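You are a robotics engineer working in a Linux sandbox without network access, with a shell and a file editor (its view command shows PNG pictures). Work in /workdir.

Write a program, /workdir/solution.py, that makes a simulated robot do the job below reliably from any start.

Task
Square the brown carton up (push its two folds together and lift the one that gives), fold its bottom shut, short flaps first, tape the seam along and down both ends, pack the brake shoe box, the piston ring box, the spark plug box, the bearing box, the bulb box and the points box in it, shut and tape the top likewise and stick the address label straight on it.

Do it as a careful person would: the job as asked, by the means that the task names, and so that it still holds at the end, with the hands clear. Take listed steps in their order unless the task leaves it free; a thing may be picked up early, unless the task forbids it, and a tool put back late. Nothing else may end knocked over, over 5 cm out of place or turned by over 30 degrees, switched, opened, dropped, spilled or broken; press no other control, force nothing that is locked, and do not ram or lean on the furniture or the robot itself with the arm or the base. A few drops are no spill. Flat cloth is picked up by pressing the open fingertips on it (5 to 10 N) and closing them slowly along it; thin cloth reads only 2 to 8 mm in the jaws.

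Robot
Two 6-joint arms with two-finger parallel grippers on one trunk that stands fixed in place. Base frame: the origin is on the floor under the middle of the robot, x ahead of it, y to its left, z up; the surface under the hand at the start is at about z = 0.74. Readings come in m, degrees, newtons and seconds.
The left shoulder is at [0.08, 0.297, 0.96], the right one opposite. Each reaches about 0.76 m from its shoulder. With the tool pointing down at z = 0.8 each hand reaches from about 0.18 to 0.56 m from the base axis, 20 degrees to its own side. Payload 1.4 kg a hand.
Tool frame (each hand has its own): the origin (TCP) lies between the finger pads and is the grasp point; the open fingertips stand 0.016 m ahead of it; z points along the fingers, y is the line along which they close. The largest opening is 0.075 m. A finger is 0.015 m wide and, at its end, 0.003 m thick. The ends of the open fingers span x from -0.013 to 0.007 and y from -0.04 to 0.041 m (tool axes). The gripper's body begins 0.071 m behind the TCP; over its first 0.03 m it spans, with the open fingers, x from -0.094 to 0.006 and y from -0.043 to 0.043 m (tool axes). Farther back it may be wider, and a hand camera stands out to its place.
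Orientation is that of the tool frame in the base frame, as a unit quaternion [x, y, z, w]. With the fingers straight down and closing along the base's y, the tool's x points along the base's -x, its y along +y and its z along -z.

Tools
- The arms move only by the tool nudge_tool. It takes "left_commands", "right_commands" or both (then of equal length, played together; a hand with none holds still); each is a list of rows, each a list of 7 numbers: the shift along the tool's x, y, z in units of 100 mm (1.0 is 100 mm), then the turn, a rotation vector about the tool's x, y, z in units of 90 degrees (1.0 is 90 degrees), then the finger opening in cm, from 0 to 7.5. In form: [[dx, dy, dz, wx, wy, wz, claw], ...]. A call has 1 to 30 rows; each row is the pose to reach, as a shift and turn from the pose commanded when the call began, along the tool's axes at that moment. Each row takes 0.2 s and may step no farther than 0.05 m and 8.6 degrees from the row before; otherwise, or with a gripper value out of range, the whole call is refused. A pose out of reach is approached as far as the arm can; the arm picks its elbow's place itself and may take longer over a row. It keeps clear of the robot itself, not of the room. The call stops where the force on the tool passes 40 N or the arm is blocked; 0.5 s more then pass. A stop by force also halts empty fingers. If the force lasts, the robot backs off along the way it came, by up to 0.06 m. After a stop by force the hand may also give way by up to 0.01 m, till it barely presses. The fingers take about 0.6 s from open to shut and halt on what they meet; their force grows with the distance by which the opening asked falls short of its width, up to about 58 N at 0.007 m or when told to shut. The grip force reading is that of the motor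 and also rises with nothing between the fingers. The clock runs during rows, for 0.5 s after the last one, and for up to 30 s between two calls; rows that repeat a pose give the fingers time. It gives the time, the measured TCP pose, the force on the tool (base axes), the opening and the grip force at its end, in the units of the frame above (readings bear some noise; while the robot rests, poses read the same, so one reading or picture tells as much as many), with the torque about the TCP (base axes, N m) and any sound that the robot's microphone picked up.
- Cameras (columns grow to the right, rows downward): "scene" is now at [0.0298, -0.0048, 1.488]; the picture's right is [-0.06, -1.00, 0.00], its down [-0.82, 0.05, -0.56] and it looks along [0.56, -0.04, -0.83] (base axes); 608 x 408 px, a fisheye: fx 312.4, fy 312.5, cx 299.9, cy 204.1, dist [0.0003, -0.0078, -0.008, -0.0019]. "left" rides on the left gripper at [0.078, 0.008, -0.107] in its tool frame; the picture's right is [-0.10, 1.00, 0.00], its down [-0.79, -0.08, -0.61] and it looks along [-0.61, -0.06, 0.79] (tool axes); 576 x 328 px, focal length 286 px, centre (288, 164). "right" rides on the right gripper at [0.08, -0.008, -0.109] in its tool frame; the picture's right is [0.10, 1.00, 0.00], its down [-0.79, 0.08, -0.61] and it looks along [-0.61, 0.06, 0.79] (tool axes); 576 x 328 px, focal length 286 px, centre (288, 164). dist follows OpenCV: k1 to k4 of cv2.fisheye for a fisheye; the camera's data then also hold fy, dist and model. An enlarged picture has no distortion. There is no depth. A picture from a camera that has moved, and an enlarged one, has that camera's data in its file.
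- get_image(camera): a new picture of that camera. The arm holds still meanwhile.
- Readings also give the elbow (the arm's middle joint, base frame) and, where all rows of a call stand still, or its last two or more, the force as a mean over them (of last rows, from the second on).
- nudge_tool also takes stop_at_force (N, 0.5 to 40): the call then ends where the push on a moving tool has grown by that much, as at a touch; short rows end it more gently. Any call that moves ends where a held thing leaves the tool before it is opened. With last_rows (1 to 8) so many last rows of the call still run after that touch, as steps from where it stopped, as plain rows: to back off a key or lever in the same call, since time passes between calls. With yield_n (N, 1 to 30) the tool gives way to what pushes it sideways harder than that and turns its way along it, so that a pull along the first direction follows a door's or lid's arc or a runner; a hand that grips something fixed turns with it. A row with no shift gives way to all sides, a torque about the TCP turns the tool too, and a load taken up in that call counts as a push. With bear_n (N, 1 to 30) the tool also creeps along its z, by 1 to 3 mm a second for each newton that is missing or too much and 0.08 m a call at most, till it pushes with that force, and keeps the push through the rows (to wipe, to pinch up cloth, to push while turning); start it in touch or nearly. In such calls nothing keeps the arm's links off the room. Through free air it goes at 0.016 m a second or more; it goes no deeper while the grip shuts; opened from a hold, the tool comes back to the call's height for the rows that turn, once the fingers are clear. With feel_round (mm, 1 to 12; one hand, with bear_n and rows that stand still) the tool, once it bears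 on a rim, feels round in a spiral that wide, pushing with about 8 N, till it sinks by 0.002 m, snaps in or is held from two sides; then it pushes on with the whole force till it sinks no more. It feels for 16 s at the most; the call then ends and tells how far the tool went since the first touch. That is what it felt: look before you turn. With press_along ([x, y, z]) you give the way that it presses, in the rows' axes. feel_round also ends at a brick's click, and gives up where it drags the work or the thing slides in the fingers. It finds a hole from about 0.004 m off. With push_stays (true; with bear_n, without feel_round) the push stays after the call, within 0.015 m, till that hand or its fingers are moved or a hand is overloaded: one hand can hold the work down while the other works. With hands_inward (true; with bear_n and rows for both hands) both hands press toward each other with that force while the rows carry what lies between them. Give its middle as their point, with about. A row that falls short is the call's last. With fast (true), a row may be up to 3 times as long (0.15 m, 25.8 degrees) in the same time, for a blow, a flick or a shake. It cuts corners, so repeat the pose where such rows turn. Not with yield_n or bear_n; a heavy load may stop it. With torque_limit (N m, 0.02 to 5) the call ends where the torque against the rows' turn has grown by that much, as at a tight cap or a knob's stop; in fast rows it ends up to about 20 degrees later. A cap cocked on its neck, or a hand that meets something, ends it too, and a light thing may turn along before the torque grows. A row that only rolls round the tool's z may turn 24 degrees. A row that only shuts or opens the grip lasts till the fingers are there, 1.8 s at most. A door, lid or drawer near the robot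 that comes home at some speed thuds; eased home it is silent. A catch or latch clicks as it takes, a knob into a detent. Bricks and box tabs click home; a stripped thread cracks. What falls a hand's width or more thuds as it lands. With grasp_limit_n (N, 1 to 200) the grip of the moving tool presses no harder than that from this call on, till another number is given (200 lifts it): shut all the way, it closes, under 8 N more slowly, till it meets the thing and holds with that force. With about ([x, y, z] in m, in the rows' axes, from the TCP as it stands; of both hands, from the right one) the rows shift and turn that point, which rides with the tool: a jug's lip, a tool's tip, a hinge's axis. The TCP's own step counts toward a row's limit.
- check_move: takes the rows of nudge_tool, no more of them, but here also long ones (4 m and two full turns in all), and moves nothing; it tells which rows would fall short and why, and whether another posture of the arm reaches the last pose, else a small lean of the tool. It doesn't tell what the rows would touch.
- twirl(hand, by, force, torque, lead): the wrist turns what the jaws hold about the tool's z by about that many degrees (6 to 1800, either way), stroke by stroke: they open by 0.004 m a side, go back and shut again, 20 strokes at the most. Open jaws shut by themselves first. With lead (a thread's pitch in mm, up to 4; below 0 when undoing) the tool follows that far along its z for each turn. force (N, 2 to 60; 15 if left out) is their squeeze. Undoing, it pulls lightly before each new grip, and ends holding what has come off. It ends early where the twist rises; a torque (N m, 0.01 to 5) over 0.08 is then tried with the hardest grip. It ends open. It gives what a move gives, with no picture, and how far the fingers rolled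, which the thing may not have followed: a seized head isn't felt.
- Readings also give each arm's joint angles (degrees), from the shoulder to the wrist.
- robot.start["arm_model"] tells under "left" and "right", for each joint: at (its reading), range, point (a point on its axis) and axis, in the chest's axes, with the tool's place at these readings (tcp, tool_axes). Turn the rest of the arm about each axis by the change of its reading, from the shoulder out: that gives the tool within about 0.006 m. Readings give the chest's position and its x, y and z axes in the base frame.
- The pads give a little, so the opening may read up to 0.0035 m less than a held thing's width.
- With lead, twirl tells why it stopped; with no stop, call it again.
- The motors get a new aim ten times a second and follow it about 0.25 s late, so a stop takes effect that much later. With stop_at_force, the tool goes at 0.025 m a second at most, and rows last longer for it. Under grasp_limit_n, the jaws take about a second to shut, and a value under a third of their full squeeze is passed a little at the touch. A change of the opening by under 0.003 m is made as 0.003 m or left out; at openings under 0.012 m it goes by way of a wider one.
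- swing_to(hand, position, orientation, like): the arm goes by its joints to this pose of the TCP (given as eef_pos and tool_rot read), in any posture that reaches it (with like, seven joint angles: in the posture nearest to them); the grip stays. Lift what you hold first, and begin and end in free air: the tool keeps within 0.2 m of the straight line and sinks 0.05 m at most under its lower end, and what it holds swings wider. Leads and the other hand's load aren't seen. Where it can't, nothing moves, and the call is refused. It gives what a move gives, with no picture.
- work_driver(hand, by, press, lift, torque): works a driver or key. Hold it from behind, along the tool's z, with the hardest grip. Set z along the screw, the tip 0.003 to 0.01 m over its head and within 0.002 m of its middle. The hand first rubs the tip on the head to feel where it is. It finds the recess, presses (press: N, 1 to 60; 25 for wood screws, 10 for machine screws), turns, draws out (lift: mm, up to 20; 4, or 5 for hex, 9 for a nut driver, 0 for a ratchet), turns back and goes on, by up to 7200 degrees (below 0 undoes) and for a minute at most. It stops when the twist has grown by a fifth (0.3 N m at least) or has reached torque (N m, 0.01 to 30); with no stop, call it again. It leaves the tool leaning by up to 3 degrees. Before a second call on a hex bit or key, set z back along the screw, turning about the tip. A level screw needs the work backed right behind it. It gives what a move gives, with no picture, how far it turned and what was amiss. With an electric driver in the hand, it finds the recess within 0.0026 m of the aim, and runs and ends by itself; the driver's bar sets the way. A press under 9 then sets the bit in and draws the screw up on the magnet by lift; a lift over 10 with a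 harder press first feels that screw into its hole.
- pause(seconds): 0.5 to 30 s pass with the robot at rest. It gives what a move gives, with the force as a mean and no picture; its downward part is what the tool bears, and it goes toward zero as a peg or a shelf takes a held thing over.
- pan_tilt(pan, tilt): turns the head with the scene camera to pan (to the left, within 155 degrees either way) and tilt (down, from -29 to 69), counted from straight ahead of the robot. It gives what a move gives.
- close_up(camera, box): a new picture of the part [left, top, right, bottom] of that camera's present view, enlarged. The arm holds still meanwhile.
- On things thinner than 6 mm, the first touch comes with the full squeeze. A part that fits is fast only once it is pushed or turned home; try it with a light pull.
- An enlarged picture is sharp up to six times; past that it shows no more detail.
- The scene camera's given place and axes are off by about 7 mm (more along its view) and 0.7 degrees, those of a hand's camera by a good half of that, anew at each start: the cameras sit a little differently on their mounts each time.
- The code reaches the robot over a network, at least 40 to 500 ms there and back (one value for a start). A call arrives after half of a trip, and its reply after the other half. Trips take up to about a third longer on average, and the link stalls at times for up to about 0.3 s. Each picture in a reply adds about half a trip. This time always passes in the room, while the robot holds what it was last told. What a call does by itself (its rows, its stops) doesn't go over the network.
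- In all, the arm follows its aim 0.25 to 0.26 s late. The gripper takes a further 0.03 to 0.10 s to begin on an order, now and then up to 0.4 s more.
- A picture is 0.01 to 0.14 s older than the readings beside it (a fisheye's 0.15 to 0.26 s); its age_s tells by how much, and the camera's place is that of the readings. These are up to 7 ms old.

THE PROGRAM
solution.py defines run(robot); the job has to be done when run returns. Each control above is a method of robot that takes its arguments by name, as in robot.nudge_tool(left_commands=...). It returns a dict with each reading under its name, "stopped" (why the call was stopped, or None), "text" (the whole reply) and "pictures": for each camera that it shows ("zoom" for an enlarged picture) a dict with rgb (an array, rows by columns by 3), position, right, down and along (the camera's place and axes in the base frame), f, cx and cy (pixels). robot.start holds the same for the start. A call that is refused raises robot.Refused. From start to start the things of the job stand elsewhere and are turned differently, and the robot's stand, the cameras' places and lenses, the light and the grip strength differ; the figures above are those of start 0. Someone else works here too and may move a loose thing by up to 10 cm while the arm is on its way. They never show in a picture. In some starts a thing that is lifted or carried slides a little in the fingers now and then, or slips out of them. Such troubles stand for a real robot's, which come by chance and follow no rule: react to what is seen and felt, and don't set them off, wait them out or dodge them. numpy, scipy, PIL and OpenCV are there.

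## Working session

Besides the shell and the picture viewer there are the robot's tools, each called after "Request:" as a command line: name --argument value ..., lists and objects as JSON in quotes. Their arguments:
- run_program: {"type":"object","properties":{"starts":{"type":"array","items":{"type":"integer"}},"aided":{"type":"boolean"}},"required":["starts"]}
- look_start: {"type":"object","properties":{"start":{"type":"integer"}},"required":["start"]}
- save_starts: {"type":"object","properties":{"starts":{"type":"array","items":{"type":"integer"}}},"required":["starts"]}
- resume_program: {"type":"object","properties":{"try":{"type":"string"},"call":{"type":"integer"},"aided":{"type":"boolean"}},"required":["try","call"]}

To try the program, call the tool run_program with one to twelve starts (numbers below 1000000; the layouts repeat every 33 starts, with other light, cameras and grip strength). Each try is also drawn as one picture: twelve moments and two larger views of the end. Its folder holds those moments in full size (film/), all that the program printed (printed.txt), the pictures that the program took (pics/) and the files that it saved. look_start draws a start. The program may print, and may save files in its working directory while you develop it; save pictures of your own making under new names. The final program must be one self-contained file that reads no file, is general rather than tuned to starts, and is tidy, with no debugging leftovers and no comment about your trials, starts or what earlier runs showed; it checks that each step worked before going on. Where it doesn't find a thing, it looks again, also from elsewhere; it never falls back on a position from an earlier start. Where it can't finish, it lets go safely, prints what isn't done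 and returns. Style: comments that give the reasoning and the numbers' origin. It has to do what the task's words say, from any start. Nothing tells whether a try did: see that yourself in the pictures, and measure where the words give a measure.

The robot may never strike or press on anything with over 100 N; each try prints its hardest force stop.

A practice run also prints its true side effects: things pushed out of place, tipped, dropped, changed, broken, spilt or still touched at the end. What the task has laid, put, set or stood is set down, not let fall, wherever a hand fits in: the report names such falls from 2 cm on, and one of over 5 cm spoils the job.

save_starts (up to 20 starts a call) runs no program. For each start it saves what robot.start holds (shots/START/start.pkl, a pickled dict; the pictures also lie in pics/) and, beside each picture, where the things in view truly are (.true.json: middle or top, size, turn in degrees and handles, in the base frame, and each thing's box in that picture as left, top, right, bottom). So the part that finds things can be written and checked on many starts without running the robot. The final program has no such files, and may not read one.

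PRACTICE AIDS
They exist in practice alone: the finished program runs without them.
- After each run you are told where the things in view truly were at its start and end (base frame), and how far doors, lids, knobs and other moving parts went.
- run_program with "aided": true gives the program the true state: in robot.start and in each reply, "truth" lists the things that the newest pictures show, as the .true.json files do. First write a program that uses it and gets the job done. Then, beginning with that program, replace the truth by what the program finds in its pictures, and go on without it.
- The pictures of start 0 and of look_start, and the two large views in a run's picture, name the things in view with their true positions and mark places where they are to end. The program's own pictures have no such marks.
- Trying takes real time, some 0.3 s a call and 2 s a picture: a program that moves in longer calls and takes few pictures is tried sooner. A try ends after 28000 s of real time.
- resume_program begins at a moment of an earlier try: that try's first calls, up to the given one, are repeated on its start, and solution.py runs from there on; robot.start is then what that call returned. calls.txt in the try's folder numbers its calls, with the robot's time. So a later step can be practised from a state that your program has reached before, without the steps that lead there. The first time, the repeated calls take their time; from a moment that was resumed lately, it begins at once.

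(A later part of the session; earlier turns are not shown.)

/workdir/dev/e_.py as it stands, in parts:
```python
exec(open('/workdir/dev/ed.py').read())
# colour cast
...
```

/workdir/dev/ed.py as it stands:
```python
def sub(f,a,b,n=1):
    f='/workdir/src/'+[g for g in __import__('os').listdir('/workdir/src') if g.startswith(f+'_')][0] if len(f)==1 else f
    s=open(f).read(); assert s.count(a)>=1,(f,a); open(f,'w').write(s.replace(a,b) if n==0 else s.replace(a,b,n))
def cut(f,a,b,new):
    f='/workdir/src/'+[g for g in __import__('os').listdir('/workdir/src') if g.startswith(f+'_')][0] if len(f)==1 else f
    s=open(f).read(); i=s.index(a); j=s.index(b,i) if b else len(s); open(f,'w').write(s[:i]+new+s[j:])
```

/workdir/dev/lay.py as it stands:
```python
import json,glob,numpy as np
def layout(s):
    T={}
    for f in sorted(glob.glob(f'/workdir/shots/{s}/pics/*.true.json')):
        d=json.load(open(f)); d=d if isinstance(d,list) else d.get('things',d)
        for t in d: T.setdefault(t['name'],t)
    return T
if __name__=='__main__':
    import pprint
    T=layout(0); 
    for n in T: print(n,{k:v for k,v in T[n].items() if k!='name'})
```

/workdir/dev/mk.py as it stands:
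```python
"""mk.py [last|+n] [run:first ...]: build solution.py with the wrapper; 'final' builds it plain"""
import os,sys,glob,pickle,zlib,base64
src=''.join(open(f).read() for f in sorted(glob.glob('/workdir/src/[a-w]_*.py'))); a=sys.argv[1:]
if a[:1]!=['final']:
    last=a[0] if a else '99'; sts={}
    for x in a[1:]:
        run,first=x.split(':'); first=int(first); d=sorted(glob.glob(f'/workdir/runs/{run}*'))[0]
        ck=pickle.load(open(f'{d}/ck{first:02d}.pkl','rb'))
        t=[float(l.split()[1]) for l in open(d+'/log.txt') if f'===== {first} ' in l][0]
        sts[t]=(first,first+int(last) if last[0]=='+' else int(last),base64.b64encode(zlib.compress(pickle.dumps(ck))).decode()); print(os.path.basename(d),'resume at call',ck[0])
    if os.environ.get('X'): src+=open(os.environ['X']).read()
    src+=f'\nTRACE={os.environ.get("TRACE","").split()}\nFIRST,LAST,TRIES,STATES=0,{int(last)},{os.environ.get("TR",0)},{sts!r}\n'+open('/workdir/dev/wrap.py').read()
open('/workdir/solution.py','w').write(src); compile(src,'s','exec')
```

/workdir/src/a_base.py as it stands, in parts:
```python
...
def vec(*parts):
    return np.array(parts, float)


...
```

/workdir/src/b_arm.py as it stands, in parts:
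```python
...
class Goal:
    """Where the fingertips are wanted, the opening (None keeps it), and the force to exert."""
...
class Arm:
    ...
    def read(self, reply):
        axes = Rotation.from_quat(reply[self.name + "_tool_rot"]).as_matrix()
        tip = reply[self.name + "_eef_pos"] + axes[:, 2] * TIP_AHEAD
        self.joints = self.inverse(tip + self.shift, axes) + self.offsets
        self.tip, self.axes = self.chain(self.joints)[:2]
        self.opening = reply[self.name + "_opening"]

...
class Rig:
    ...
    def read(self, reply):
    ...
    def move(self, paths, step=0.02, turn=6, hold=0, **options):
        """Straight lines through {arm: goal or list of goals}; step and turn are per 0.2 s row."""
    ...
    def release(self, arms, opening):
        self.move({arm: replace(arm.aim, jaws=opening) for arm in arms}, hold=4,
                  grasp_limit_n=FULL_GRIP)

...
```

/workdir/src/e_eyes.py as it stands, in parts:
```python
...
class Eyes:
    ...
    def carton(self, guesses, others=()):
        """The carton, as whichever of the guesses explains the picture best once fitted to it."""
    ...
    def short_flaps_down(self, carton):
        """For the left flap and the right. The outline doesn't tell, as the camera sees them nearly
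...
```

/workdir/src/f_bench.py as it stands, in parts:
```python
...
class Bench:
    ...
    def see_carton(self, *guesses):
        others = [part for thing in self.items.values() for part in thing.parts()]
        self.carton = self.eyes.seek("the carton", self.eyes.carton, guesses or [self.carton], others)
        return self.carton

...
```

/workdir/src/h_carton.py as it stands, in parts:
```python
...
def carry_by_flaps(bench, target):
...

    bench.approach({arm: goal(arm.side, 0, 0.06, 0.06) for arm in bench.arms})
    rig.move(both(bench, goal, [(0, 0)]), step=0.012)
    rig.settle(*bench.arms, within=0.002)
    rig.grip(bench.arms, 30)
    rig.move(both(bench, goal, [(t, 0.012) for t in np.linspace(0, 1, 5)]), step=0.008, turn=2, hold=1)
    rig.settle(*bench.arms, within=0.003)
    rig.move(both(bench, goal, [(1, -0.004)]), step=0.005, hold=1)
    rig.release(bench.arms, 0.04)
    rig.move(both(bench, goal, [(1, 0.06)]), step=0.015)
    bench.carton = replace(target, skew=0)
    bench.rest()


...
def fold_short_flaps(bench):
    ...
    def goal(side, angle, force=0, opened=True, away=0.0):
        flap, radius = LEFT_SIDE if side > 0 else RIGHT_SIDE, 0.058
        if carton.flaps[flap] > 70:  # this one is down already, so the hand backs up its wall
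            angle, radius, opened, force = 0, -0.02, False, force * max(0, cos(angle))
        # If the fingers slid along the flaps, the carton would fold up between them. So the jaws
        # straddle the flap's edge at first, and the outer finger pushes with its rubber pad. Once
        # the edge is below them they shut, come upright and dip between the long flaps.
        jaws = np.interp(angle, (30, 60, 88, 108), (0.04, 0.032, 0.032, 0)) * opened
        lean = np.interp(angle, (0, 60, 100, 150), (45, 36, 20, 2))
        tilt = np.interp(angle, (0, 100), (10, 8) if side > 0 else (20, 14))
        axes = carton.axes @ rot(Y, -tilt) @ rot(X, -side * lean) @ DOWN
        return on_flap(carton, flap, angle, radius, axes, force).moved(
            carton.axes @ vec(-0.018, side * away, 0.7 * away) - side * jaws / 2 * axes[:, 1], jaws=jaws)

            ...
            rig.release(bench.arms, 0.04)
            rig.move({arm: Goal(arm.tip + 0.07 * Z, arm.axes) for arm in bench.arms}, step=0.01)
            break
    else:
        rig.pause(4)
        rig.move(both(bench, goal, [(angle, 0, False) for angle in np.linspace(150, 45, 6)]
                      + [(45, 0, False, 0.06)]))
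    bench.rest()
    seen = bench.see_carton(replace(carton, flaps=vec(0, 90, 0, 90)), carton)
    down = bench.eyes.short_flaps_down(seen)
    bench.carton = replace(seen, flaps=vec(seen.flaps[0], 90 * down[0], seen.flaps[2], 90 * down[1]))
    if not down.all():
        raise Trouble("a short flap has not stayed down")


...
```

```bash
cd /workdir/dev; grep -n "short_flaps_down" dry.py wrap.py | cut -c1-200; sed -i 's/\(short_flaps_down[^:]*: *\(return \)\?\)True/\1np.ones(2,bool)/' dry.py;  time Q=1 python dry.py 3 7 15 19 2>&1 | tail -30 | cut -c1-160
```

```text
dry.py:33:    def short_flaps_down(s,c): return True
   taping the top  {'arms': 0.008} >0.33,-0.44
   sticking on the label  {'rfeeder': -0.036}
   putting the tape gun back  {} >0.49,-0.40
== start 7 0.343 -0.583
   making room  {'lpoi': -0.012} l:pis(-2,22) >0.38,0.38 l:spa(-2,40) >0.40,0.29 l:poi(46,14) >0.55,0.33
   folding the long bottom flaps  {'arms': 0.005}
   taping the bottom  {'arms': 0.007} >0.43,-0.35 >0.43,-0.35
   packing the boxes  {'lean': (13, 'left', [0.39, 0.1, 0.96], 'miss 0')} l:spa(20,22) l:bul(10,20) l:poi(20,18) l:bra(38,40) >0.44,0.29 l:bra(10,26) l:bea(0,20
   folding the long top flaps  {'arms': 0.005}
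   taping the top  {'arms': 0.008} >0.43,-0.35
   sticking on the label  {'rgun': -0.003, 'rfeeder': -0.036}
   putting the tape gun back  {} >0.59,-0.35
== start 15 0.193 -0.433
   making room  {} l:bul(-2,35) >0.35,0.57 l:poi(-2,22) >0.23,0.44 l:pis(14,22) >0.59,0.36 l:bra(14,40) >0.58,0.47
   folding the long bottom flaps  {'arms': 0.005}
   taping the bottom  {'arms': 0.008} >0.39,-0.27 >0.39,-0.27
   packing the boxes  {'lean': (9, 'left', [0.36, 0.1, 0.95], 'miss 0')} l:poi(0,18) l:bul(10,20) l:spa(20,22) l:bra(10,26) l:bea(0,20) l:pis(20,20)
   folding the long top flaps  {'arms': 0.005}
   taping the top  {'arms': 0.008} >0.39,-0.27
   sticking on the label  {'rfeeder': -0.036}
   putting the tape gun back  {} >0.48,-0.18
== start 19 0.193 -0.533
   making room  {} l:pis(-2,22) >0.41,0.40 l:spa(-2,40) >0.50,0.43 l:poi(10,22) >0.34,0.36
   folding the long bottom flaps  {'arms': 0.005}
   taping the bottom  {'arms': 0.008} >0.29,-0.38 >0.29,-0.38
   packing the boxes  {'lean': (11, 'left', [0.36, 0.1, 0.96], 'miss 0')} l:bul(10,20) l:poi(20,18) l:bra(10,26) l:spa(20,22) l:bea(26,22) >0.49,0.40 l:bea(0,20
   folding the long top flaps  {'arms': 0.005}
   taping the top  {'arms': 0.008} >0.29,-0.38
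   sticking on the label  {'rfeeder': -0.036}
   putting the tape gun back  {} >0.44,-0.30
real	2m12.877s
user	2m11.365s
sys	0m1.267s
```

Request:
resume_program --try "106_start37" --call 202 --aided true

```text
start 37: the program ran to its end; ended at 415 s after 23 calls; force stops 0; side effects: none; picture: runs/110_start37/film.png
truly, at the start (base frame, m): brake shoe box middle [0.725, 0.493, 0.758], turned 98.0 degrees; brown carton inside top [0.483, 0.155, 0.818], turned -90.0 degrees; piston ring box middle [0.717, 0.002, 0.749], turned 22.0 degrees; spark plug box middle [0.578, 0.334, 0.753], turned 83.0 degrees; bearing box middle [0.688, 0.346, 0.751], turned -96.0 degrees; bulb box middle [0.42, 0.503, 0.759], turned -20.0 degrees; points box middle [0.414, 0.425, 0.752], turned 125.0 degrees; address label middle [0.643, -0.325, 0.815], turned -90.0 degrees; brown carton left bottom flap middle [0.443, 0.19, 0.748], turned to 0.0 degrees (shut 90.0, open 0.0); brown carton back bottom flap middle [0.439, 0.005, 0.751], turned to 0.0 degrees (shut 90.0, open 0.0); brown carton front bottom flap middle [0.439, 0.155, 0.742], turned to 0.0 degrees (shut 90.0, open 0.0); brown carton right bottom flap middle [0.443, -0.03, 0.744], turned to -0.0 degrees (shut 90.0, open 0.0); brown carton left wall middle [0.528, 0.19, 0.748], turned to 2.0 degrees (shut 90.0, open 0.0); brown carton back wall middle [0.528, 0.005, 0.751], turned to 178.0 degrees (shut 90.0, open 0.0); brown carton left top flap middle [0.613, 0.19, 0.748], turned to 0.0 degrees (shut 90.0, open 0.0); brown carton front top flap middle [0.617, 0.155, 0.742], turned to 0.0 degrees (shut 90.0, open 0.0)
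truly, at the end (base frame, m): brown carton middle [0.368, 0.023, 0.866], turned -78.0 degrees; brake shoe box middle [0.725, 0.493, 0.758], turned 98.0 degrees; brown carton inside top [0.443, 0.038, 0.911], turned -78.0 degrees; spark plug box middle [0.515, 0.479, 0.753], turned 13.0 degrees; bearing box middle [0.688, 0.346, 0.751], turned -96.0 degrees; bulb box middle [0.42, 0.503, 0.759], turned -20.0 degrees; points box middle [0.414, 0.425, 0.752], turned 125.0 degrees; address label middle [0.643, -0.325, 0.815], turned -90.0 degrees; brown carton right bottom flap middle [0.462, -0.045, 0.937], turned to 52.4 degrees (shut 90.0, open 0.0); brown carton right wall middle [0.467, -0.075, 0.866], turned to 87.1 degrees (shut 90.0, open 0.0); brown carton left bottom flap middle [0.426, 0.115, 0.937], turned to 50.6 degrees (shut 90.0, open 0.0); brown carton front bottom flap middle [0.367, 0.022, 0.955], turned to -1.5 degrees (shut 90.0, open 0.0); brown carton left wall middle [0.421, 0.144, 0.866], turned to 87.1 degrees (shut 90.0, open 0.0); brown carton back bottom flap middle [0.521, 0.047, 0.955], turned to -1.1 degrees (shut 90.0, open 0.0); red tape gun middle [0.562, -0.198, 0.769], turned 5.0 degrees; label feeder middle [0.669, -0.325, 0.777], turned -90.0 degrees
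truly, parts that move: brown carton left bottom flap turns from 90 (shut) to 0 (open) degrees: 0 at the start, 0 to 96.7 on the way, 50.6 at the end; brown carton back bottom flap turns from 90 (shut) to 0 (open) degrees: 0 at the start, -1.1 to 0.4 on the way, -1.1 at the end; brown carton front bottom flap turns from 90 (shut) to 0 (open) degrees: 0 at the start, -4.2 to 0.7 on the way, -1.5 at the end; brown carton right bottom flap turns from 90 (shut) to 0 (open) degrees: -0 at the start, -0 to 100.4 on the way, 52.4 at the end; brown carton left wall turns from 90 (shut) to 0 (open) degrees: 2 at the start, 2 to 87.5 on the way, 87.1 at the end; brown carton back wall turns from 90 (shut) to 0 (open) degrees: 178 at the start, 92.5 to 178 on the way, 92.9 at the end; brown carton left top flap turns from 90 (shut) to 0 (open) degrees: 0 at the start, -0.1 to 0 on the way, -0.1 at the end; brown carton front top flap turns from 90 (shut) to 0 (open) degrees: 0 at the start, 0 to 0 on the way, 0 at the end
calls 225 t 413.7 real 24
```

```bash
cd /workdir; dev/l 110_start37 208 230 | grep -v TRUE | cut -c1-130
```

```text
208 392.2 l [0.396 0.154 1.008] e[-1 0 -2] r0 o40.0 r [0.446 -0.092 1.011] e[0 0 1] r1 o40.0 
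209 393.3 l [0.396 0.153 1.009] e[-1 0 -2] r0 o40.0 r [0.446 -0.092 1.011] e[0 0 1] r1 o40.0 
210 394.4 l [0.395 0.153 1.01] e[-1 0 -1] r0 o40.0 r [0.447 -0.092 1.01] e[0 0 0] r1 o40.0 
211 394.4 carton Carton [0.443 0.036 12. -3.75 -8.75 -5. 0. -2.5] T[0.443 0.045 0.866] y10 t90
212 396.1 l [0.399 0.141 0.994] e[0 -1 9] r1 o40.0 r [0.444 -0.08 0.984] e[0 0 -1] r0 o40.0 
213 397.2 l [0.399 0.141 0.987] e[0 -1 2] r1 o40.0 r [0.444 -0.079 0.984] e[0 1 -1] r0 o40.0 
214 398.1 l [0.4 0.135 0.986] e[-1 0 1] r1 o40.0 r [0.442 -0.073 0.979] e[-1 0 -5] r1 o40.0 
215 399.1 l [0.399 0.119 0.985] e[-4 -6 0] r2 F5 o40.0 r [0.435 -0.059 0.981] e[-6 4 -4] r2 F5 o40.3 
216 400.4 l [0.405 0.112 0.976] e[-2 3 -5] r1 F5 o40.3 r [0.435 -0.05 0.975] e[-3 -4 -6] r1 F5 o40.3 
217 401.7 l [0.407 0.097 0.967] e[-3 3 -6] r1 F5 o37.3 r [0.434 -0.041 0.969] e[-1 -9 -3] r2 F5 o37.5 
218 403.0 l [0.411 0.088 0.955] e[-2 5 -5] r1 F5 o33.1 r [0.436 -0.036 0.964] e[2 -15 5] r2 F5 o34.5 
219 404.2 l [0.415 0.083 0.944] e[0 8 0] r1 F5 o33.1 r [0.438 -0.03 0.958] e[6 -18 15] r4 F5 o34.3 
220 405.5 l [0.42 0.081 0.937] e[4 11 11] r2 F5 o33.1 r [0.442 -0.025 0.951] e[10 -18 25] r5 F5 o34.3 
221 407.4 l [0.415 0.074 0.921] e[-1 5 -5] r1 F5 o40.0 r [0.433 -0.016 0.923] e[2 -9 -3] r2 F5 o40.3 
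222 409.5 l [0.415 0.075 0.979] e[0 1 -12] r1 o40.3 r [0.434 -0.017 0.988] e[1 -1 -5] r0 o40.3 
224 413.7 carton Carton [0.442 0.029 13. -2.625 -11.25 3.75 1.25 11.25] T[0.443 0.039 0.866] y12 t90
225 413.7 END real 24
```

```bash
cd /workdir/dev; cat > s_.py <<'EOF'
exec(open('/workdir/dev/ed.py').read())
sub('h','''        # the edge is below them they shut, come upright and dip between the long flaps.
        jaws = np.interp(angle, (30, 60, 88, 108), (0.04, 0.032, 0.032, 0)) * opened''','''        # the edge is below them (any sooner, it would wedge between the pads) they shut, come
        # upright and dip between the long flaps.
        jaws = np.interp(angle, (55, 72, 88, 108), (0.048, 0.043, 0.036, 0)) * opened''')
sub('h','''    bench.carton = replace(seen, flaps=vec(seen.flaps[0], 90 * down[0], seen.flaps[2], 90 * down[1]))
''','''    bench.carton.flaps[1::2] = np.where(down, 90, 45)
''')
sub('h','''    seen = bench.see_carton(replace(carton, flaps=vec(0, 90, 0, 90)), carton)
    down = bench.eyes.short_flaps_down(seen)
''','''    down = bench.eyes.short_flaps_down(bench.see_carton(replace(carton, flaps=vec(0, 90, 0, 90))))
''')
sub('h','rig.release(bench.arms, 0.04)\n            rig.move({arm: Goal(arm.tip + 0.07','rig.release(bench.arms, 0.045)\n            rig.move({arm: Goal(arm.tip + 0.07')
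EOF
python s_.py; TR=1 python mk.py +1 106_start37:4 106_start47:13
```

```text
106_start37 resume at call 202
106_start47 resume at call 810
```

Request:
resume_program --try "106_start37" --call 202 --aided true

```text
start 37: the program ran to its end; ended at 425 s after 28 calls; force stops 0; side effects: none; picture: runs/111_start37/film.png
truly, at the start (base frame, m): brake shoe box middle [0.725, 0.493, 0.758], turned 98.0 degrees; brown carton inside top [0.483, 0.155, 0.818], turned -90.0 degrees; piston ring box middle [0.717, 0.002, 0.749], turned 22.0 degrees; spark plug box middle [0.578, 0.334, 0.753], turned 83.0 degrees; bearing box middle [0.688, 0.346, 0.751], turned -96.0 degrees; bulb box middle [0.42, 0.503, 0.759], turned -20.0 degrees; points box middle [0.414, 0.425, 0.752], turned 125.0 degrees; address label middle [0.643, -0.325, 0.815], turned -90.0 degrees; brown carton left bottom flap middle [0.443, 0.19, 0.748], turned to 0.0 degrees (shut 90.0, open 0.0); brown carton back bottom flap middle [0.439, 0.005, 0.751], turned to 0.0 degrees (shut 90.0, open 0.0); brown carton front bottom flap middle [0.439, 0.155, 0.742], turned to 0.0 degrees (shut 90.0, open 0.0); brown carton right bottom flap middle [0.443, -0.03, 0.744], turned to -0.0 degrees (shut 90.0, open 0.0); brown carton left wall middle [0.528, 0.19, 0.748], turned to 2.0 degrees (shut 90.0, open 0.0); brown carton back wall middle [0.528, 0.005, 0.751], turned to 178.0 degrees (shut 90.0, open 0.0); brown carton left top flap middle [0.613, 0.19, 0.748], turned to 0.0 degrees (shut 90.0, open 0.0); brown carton front top flap middle [0.617, 0.155, 0.742], turned to 0.0 degrees (shut 90.0, open 0.0)
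truly, at the end (base frame, m): brown carton middle [0.368, 0.025, 0.866], turned -79.0 degrees; brake shoe box middle [0.725, 0.493, 0.758], turned 98.0 degrees; brown carton inside top [0.443, 0.039, 0.911], turned -79.0 degrees; spark plug box middle [0.515, 0.479, 0.753], turned 13.0 degrees; bearing box middle [0.688, 0.346, 0.751], turned -96.0 degrees; bulb box middle [0.42, 0.503, 0.759], turned -20.0 degrees; points box middle [0.414, 0.425, 0.752], turned 125.0 degrees; address label middle [0.643, -0.325, 0.815], turned -90.0 degrees; brown carton right bottom flap middle [0.459, -0.037, 0.906], turned to 101.4 degrees (shut 90.0, open 0.0); brown carton right wall middle [0.465, -0.074, 0.866], turned to 87.4 degrees (shut 90.0, open 0.0); brown carton left wall middle [0.423, 0.146, 0.866], turned to 87.4 degrees (shut 90.0, open 0.0); brown carton left bottom flap middle [0.428, 0.109, 0.906], turned to 101.2 degrees (shut 90.0, open 0.0); brown carton front bottom flap middle [0.367, 0.025, 0.955], turned to -1.3 degrees (shut 90.0, open 0.0); brown carton back bottom flap middle [0.52, 0.047, 0.955], turned to -1.1 degrees (shut 90.0, open 0.0); red tape gun middle [0.562, -0.198, 0.769], turned 5.0 degrees; label feeder middle [0.669, -0.325, 0.777], turned -90.0 degrees
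truly, parts that move: brown carton left bottom flap turns from 90 (shut) to 0 (open) degrees: 0 at the start, 0 to 159.8 on the way, 101.2 at the end; brown carton back bottom flap turns from 90 (shut) to 0 (open) degrees: 0 at the start, -1.1 to 0.4 on the way, -1.1 at the end; brown carton front bottom flap turns from 90 (shut) to 0 (open) degrees: 0 at the start, -1.7 to 0.7 on the way, -1.3 at the end; brown carton right bottom flap turns from 90 (shut) to 0 (open) degrees: -0 at the start, -0 to 157.4 on the way, 101.4 at the end; brown carton left wall turns from 90 (shut) to 0 (open) degrees: 2 at the start, 2 to 87.4 on the way, 87.4 at the end; brown carton back wall turns from 90 (shut) to 0 (open) degrees: 178 at the start, 92.6 to 178 on the way, 92.6 at the end; brown carton left top flap turns from 90 (shut) to 0 (open) degrees: 0 at the start, -0.1 to 0 on the way, -0.1 at the end; brown carton front top flap turns from 90 (shut) to 0 (open) degrees: 0 at the start, 0 to 0 on the way, 0 at the end
calls 230 t 424.3 real 34
```

```bash
cd /workdir; dev/l 111_start37 214 230 | grep -v TRUE | cut -c1-130
```

```text
214 398.5 l [0.399 0.138 0.988] e[-1 -1 0] r0 o48.1 r [0.443 -0.077 0.985] e[1 1 -2] r0 o48.1 
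215 399.3 l [0.4 0.133 0.988] e[-1 1 0] r1 o48.1 r [0.442 -0.072 0.986] e[1 -1 -1] r0 o48.1 
216 400.4 l [0.399 0.117 0.987] e[-4 -5 0] r2 F5 o48.1 r [0.435 -0.057 0.988] e[-4 4 1] r2 F5 o48.3 
217 401.8 l [0.405 0.109 0.978] e[-1 4 -6] r0 F5 o48.3 r [0.435 -0.048 0.98] e[-1 -4 -3] r1 F5 o48.3 
218 403.1 l [0.408 0.096 0.969] e[-2 6 -7] r1 F5 o48.1 r [0.434 -0.039 0.975] e[0 -11 -1] r2 F5 o48.3 
219 404.3 l [0.41 0.084 0.958] e[-3 6 -6] r1 F5 o48.1 r [0.432 -0.026 0.964] e[1 -10 1] r2 F5 o48.1 
220 405.6 l [0.412 0.077 0.941] e[-3 7 -5] r1 F5 o43.0 r [0.431 -0.017 0.948] e[0 -9 1] r2 F5 o43.2 
221 406.9 l [0.413 0.076 0.916] e[-3 8 -10] r1 F5 o35.9 r [0.43 -0.014 0.925] e[-1 -9 -2] r2 F5 o36.1 
222 408.7 l [0.412 0.086 0.894] e[-3 5 -10] r1 F5 o5.5 r [0.433 -0.024 0.9] e[-2 -6 -4] r1 F5 o6.0 
223 409.9 l [0.409 0.097 0.877] e[-4 7 -9] r1 F5 r [0.436 -0.033 0.887] e[-2 -6 0] r1 F5 
224 411.2 l [0.407 0.111 0.865] e[-4 12 -8] r2 F5 r [0.438 -0.048 0.872] e[-2 -12 -1] r2 F5 
225 412.5 l [0.402 0.119 0.863] e[-6 7 0] r1 F5 r [0.44 -0.056 0.87] e[-2 -7 8] r0 F5 
227 421.0 l [0.396 0.161 0.986] e[-1 -1 -13] r1 r [0.451 -0.098 0.996] e[-1 1 -3] r0 
229 424.3 carton Carton [0.441 0.031 12.25 -2.812 -12.5 90. 2.5 90.] T[0.443 0.04 0.866] y11 t90
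230 424.3 END real 34
```

```bash
cd /workdir/dev; python mk.py; Q=1 python dry.py 14 2>&1 | tail -4 | cut -c1-160
```

```text
   folding the long top flaps  {'arms': 0.005}
   taping the top  {'arms': 0.008} >0.34,-0.29
   sticking on the label  {'rgun': 0.001, 'rwall': -0.0, 'rfeeder': -0.037}
   putting the tape gun back  {} >0.49,-0.25
```

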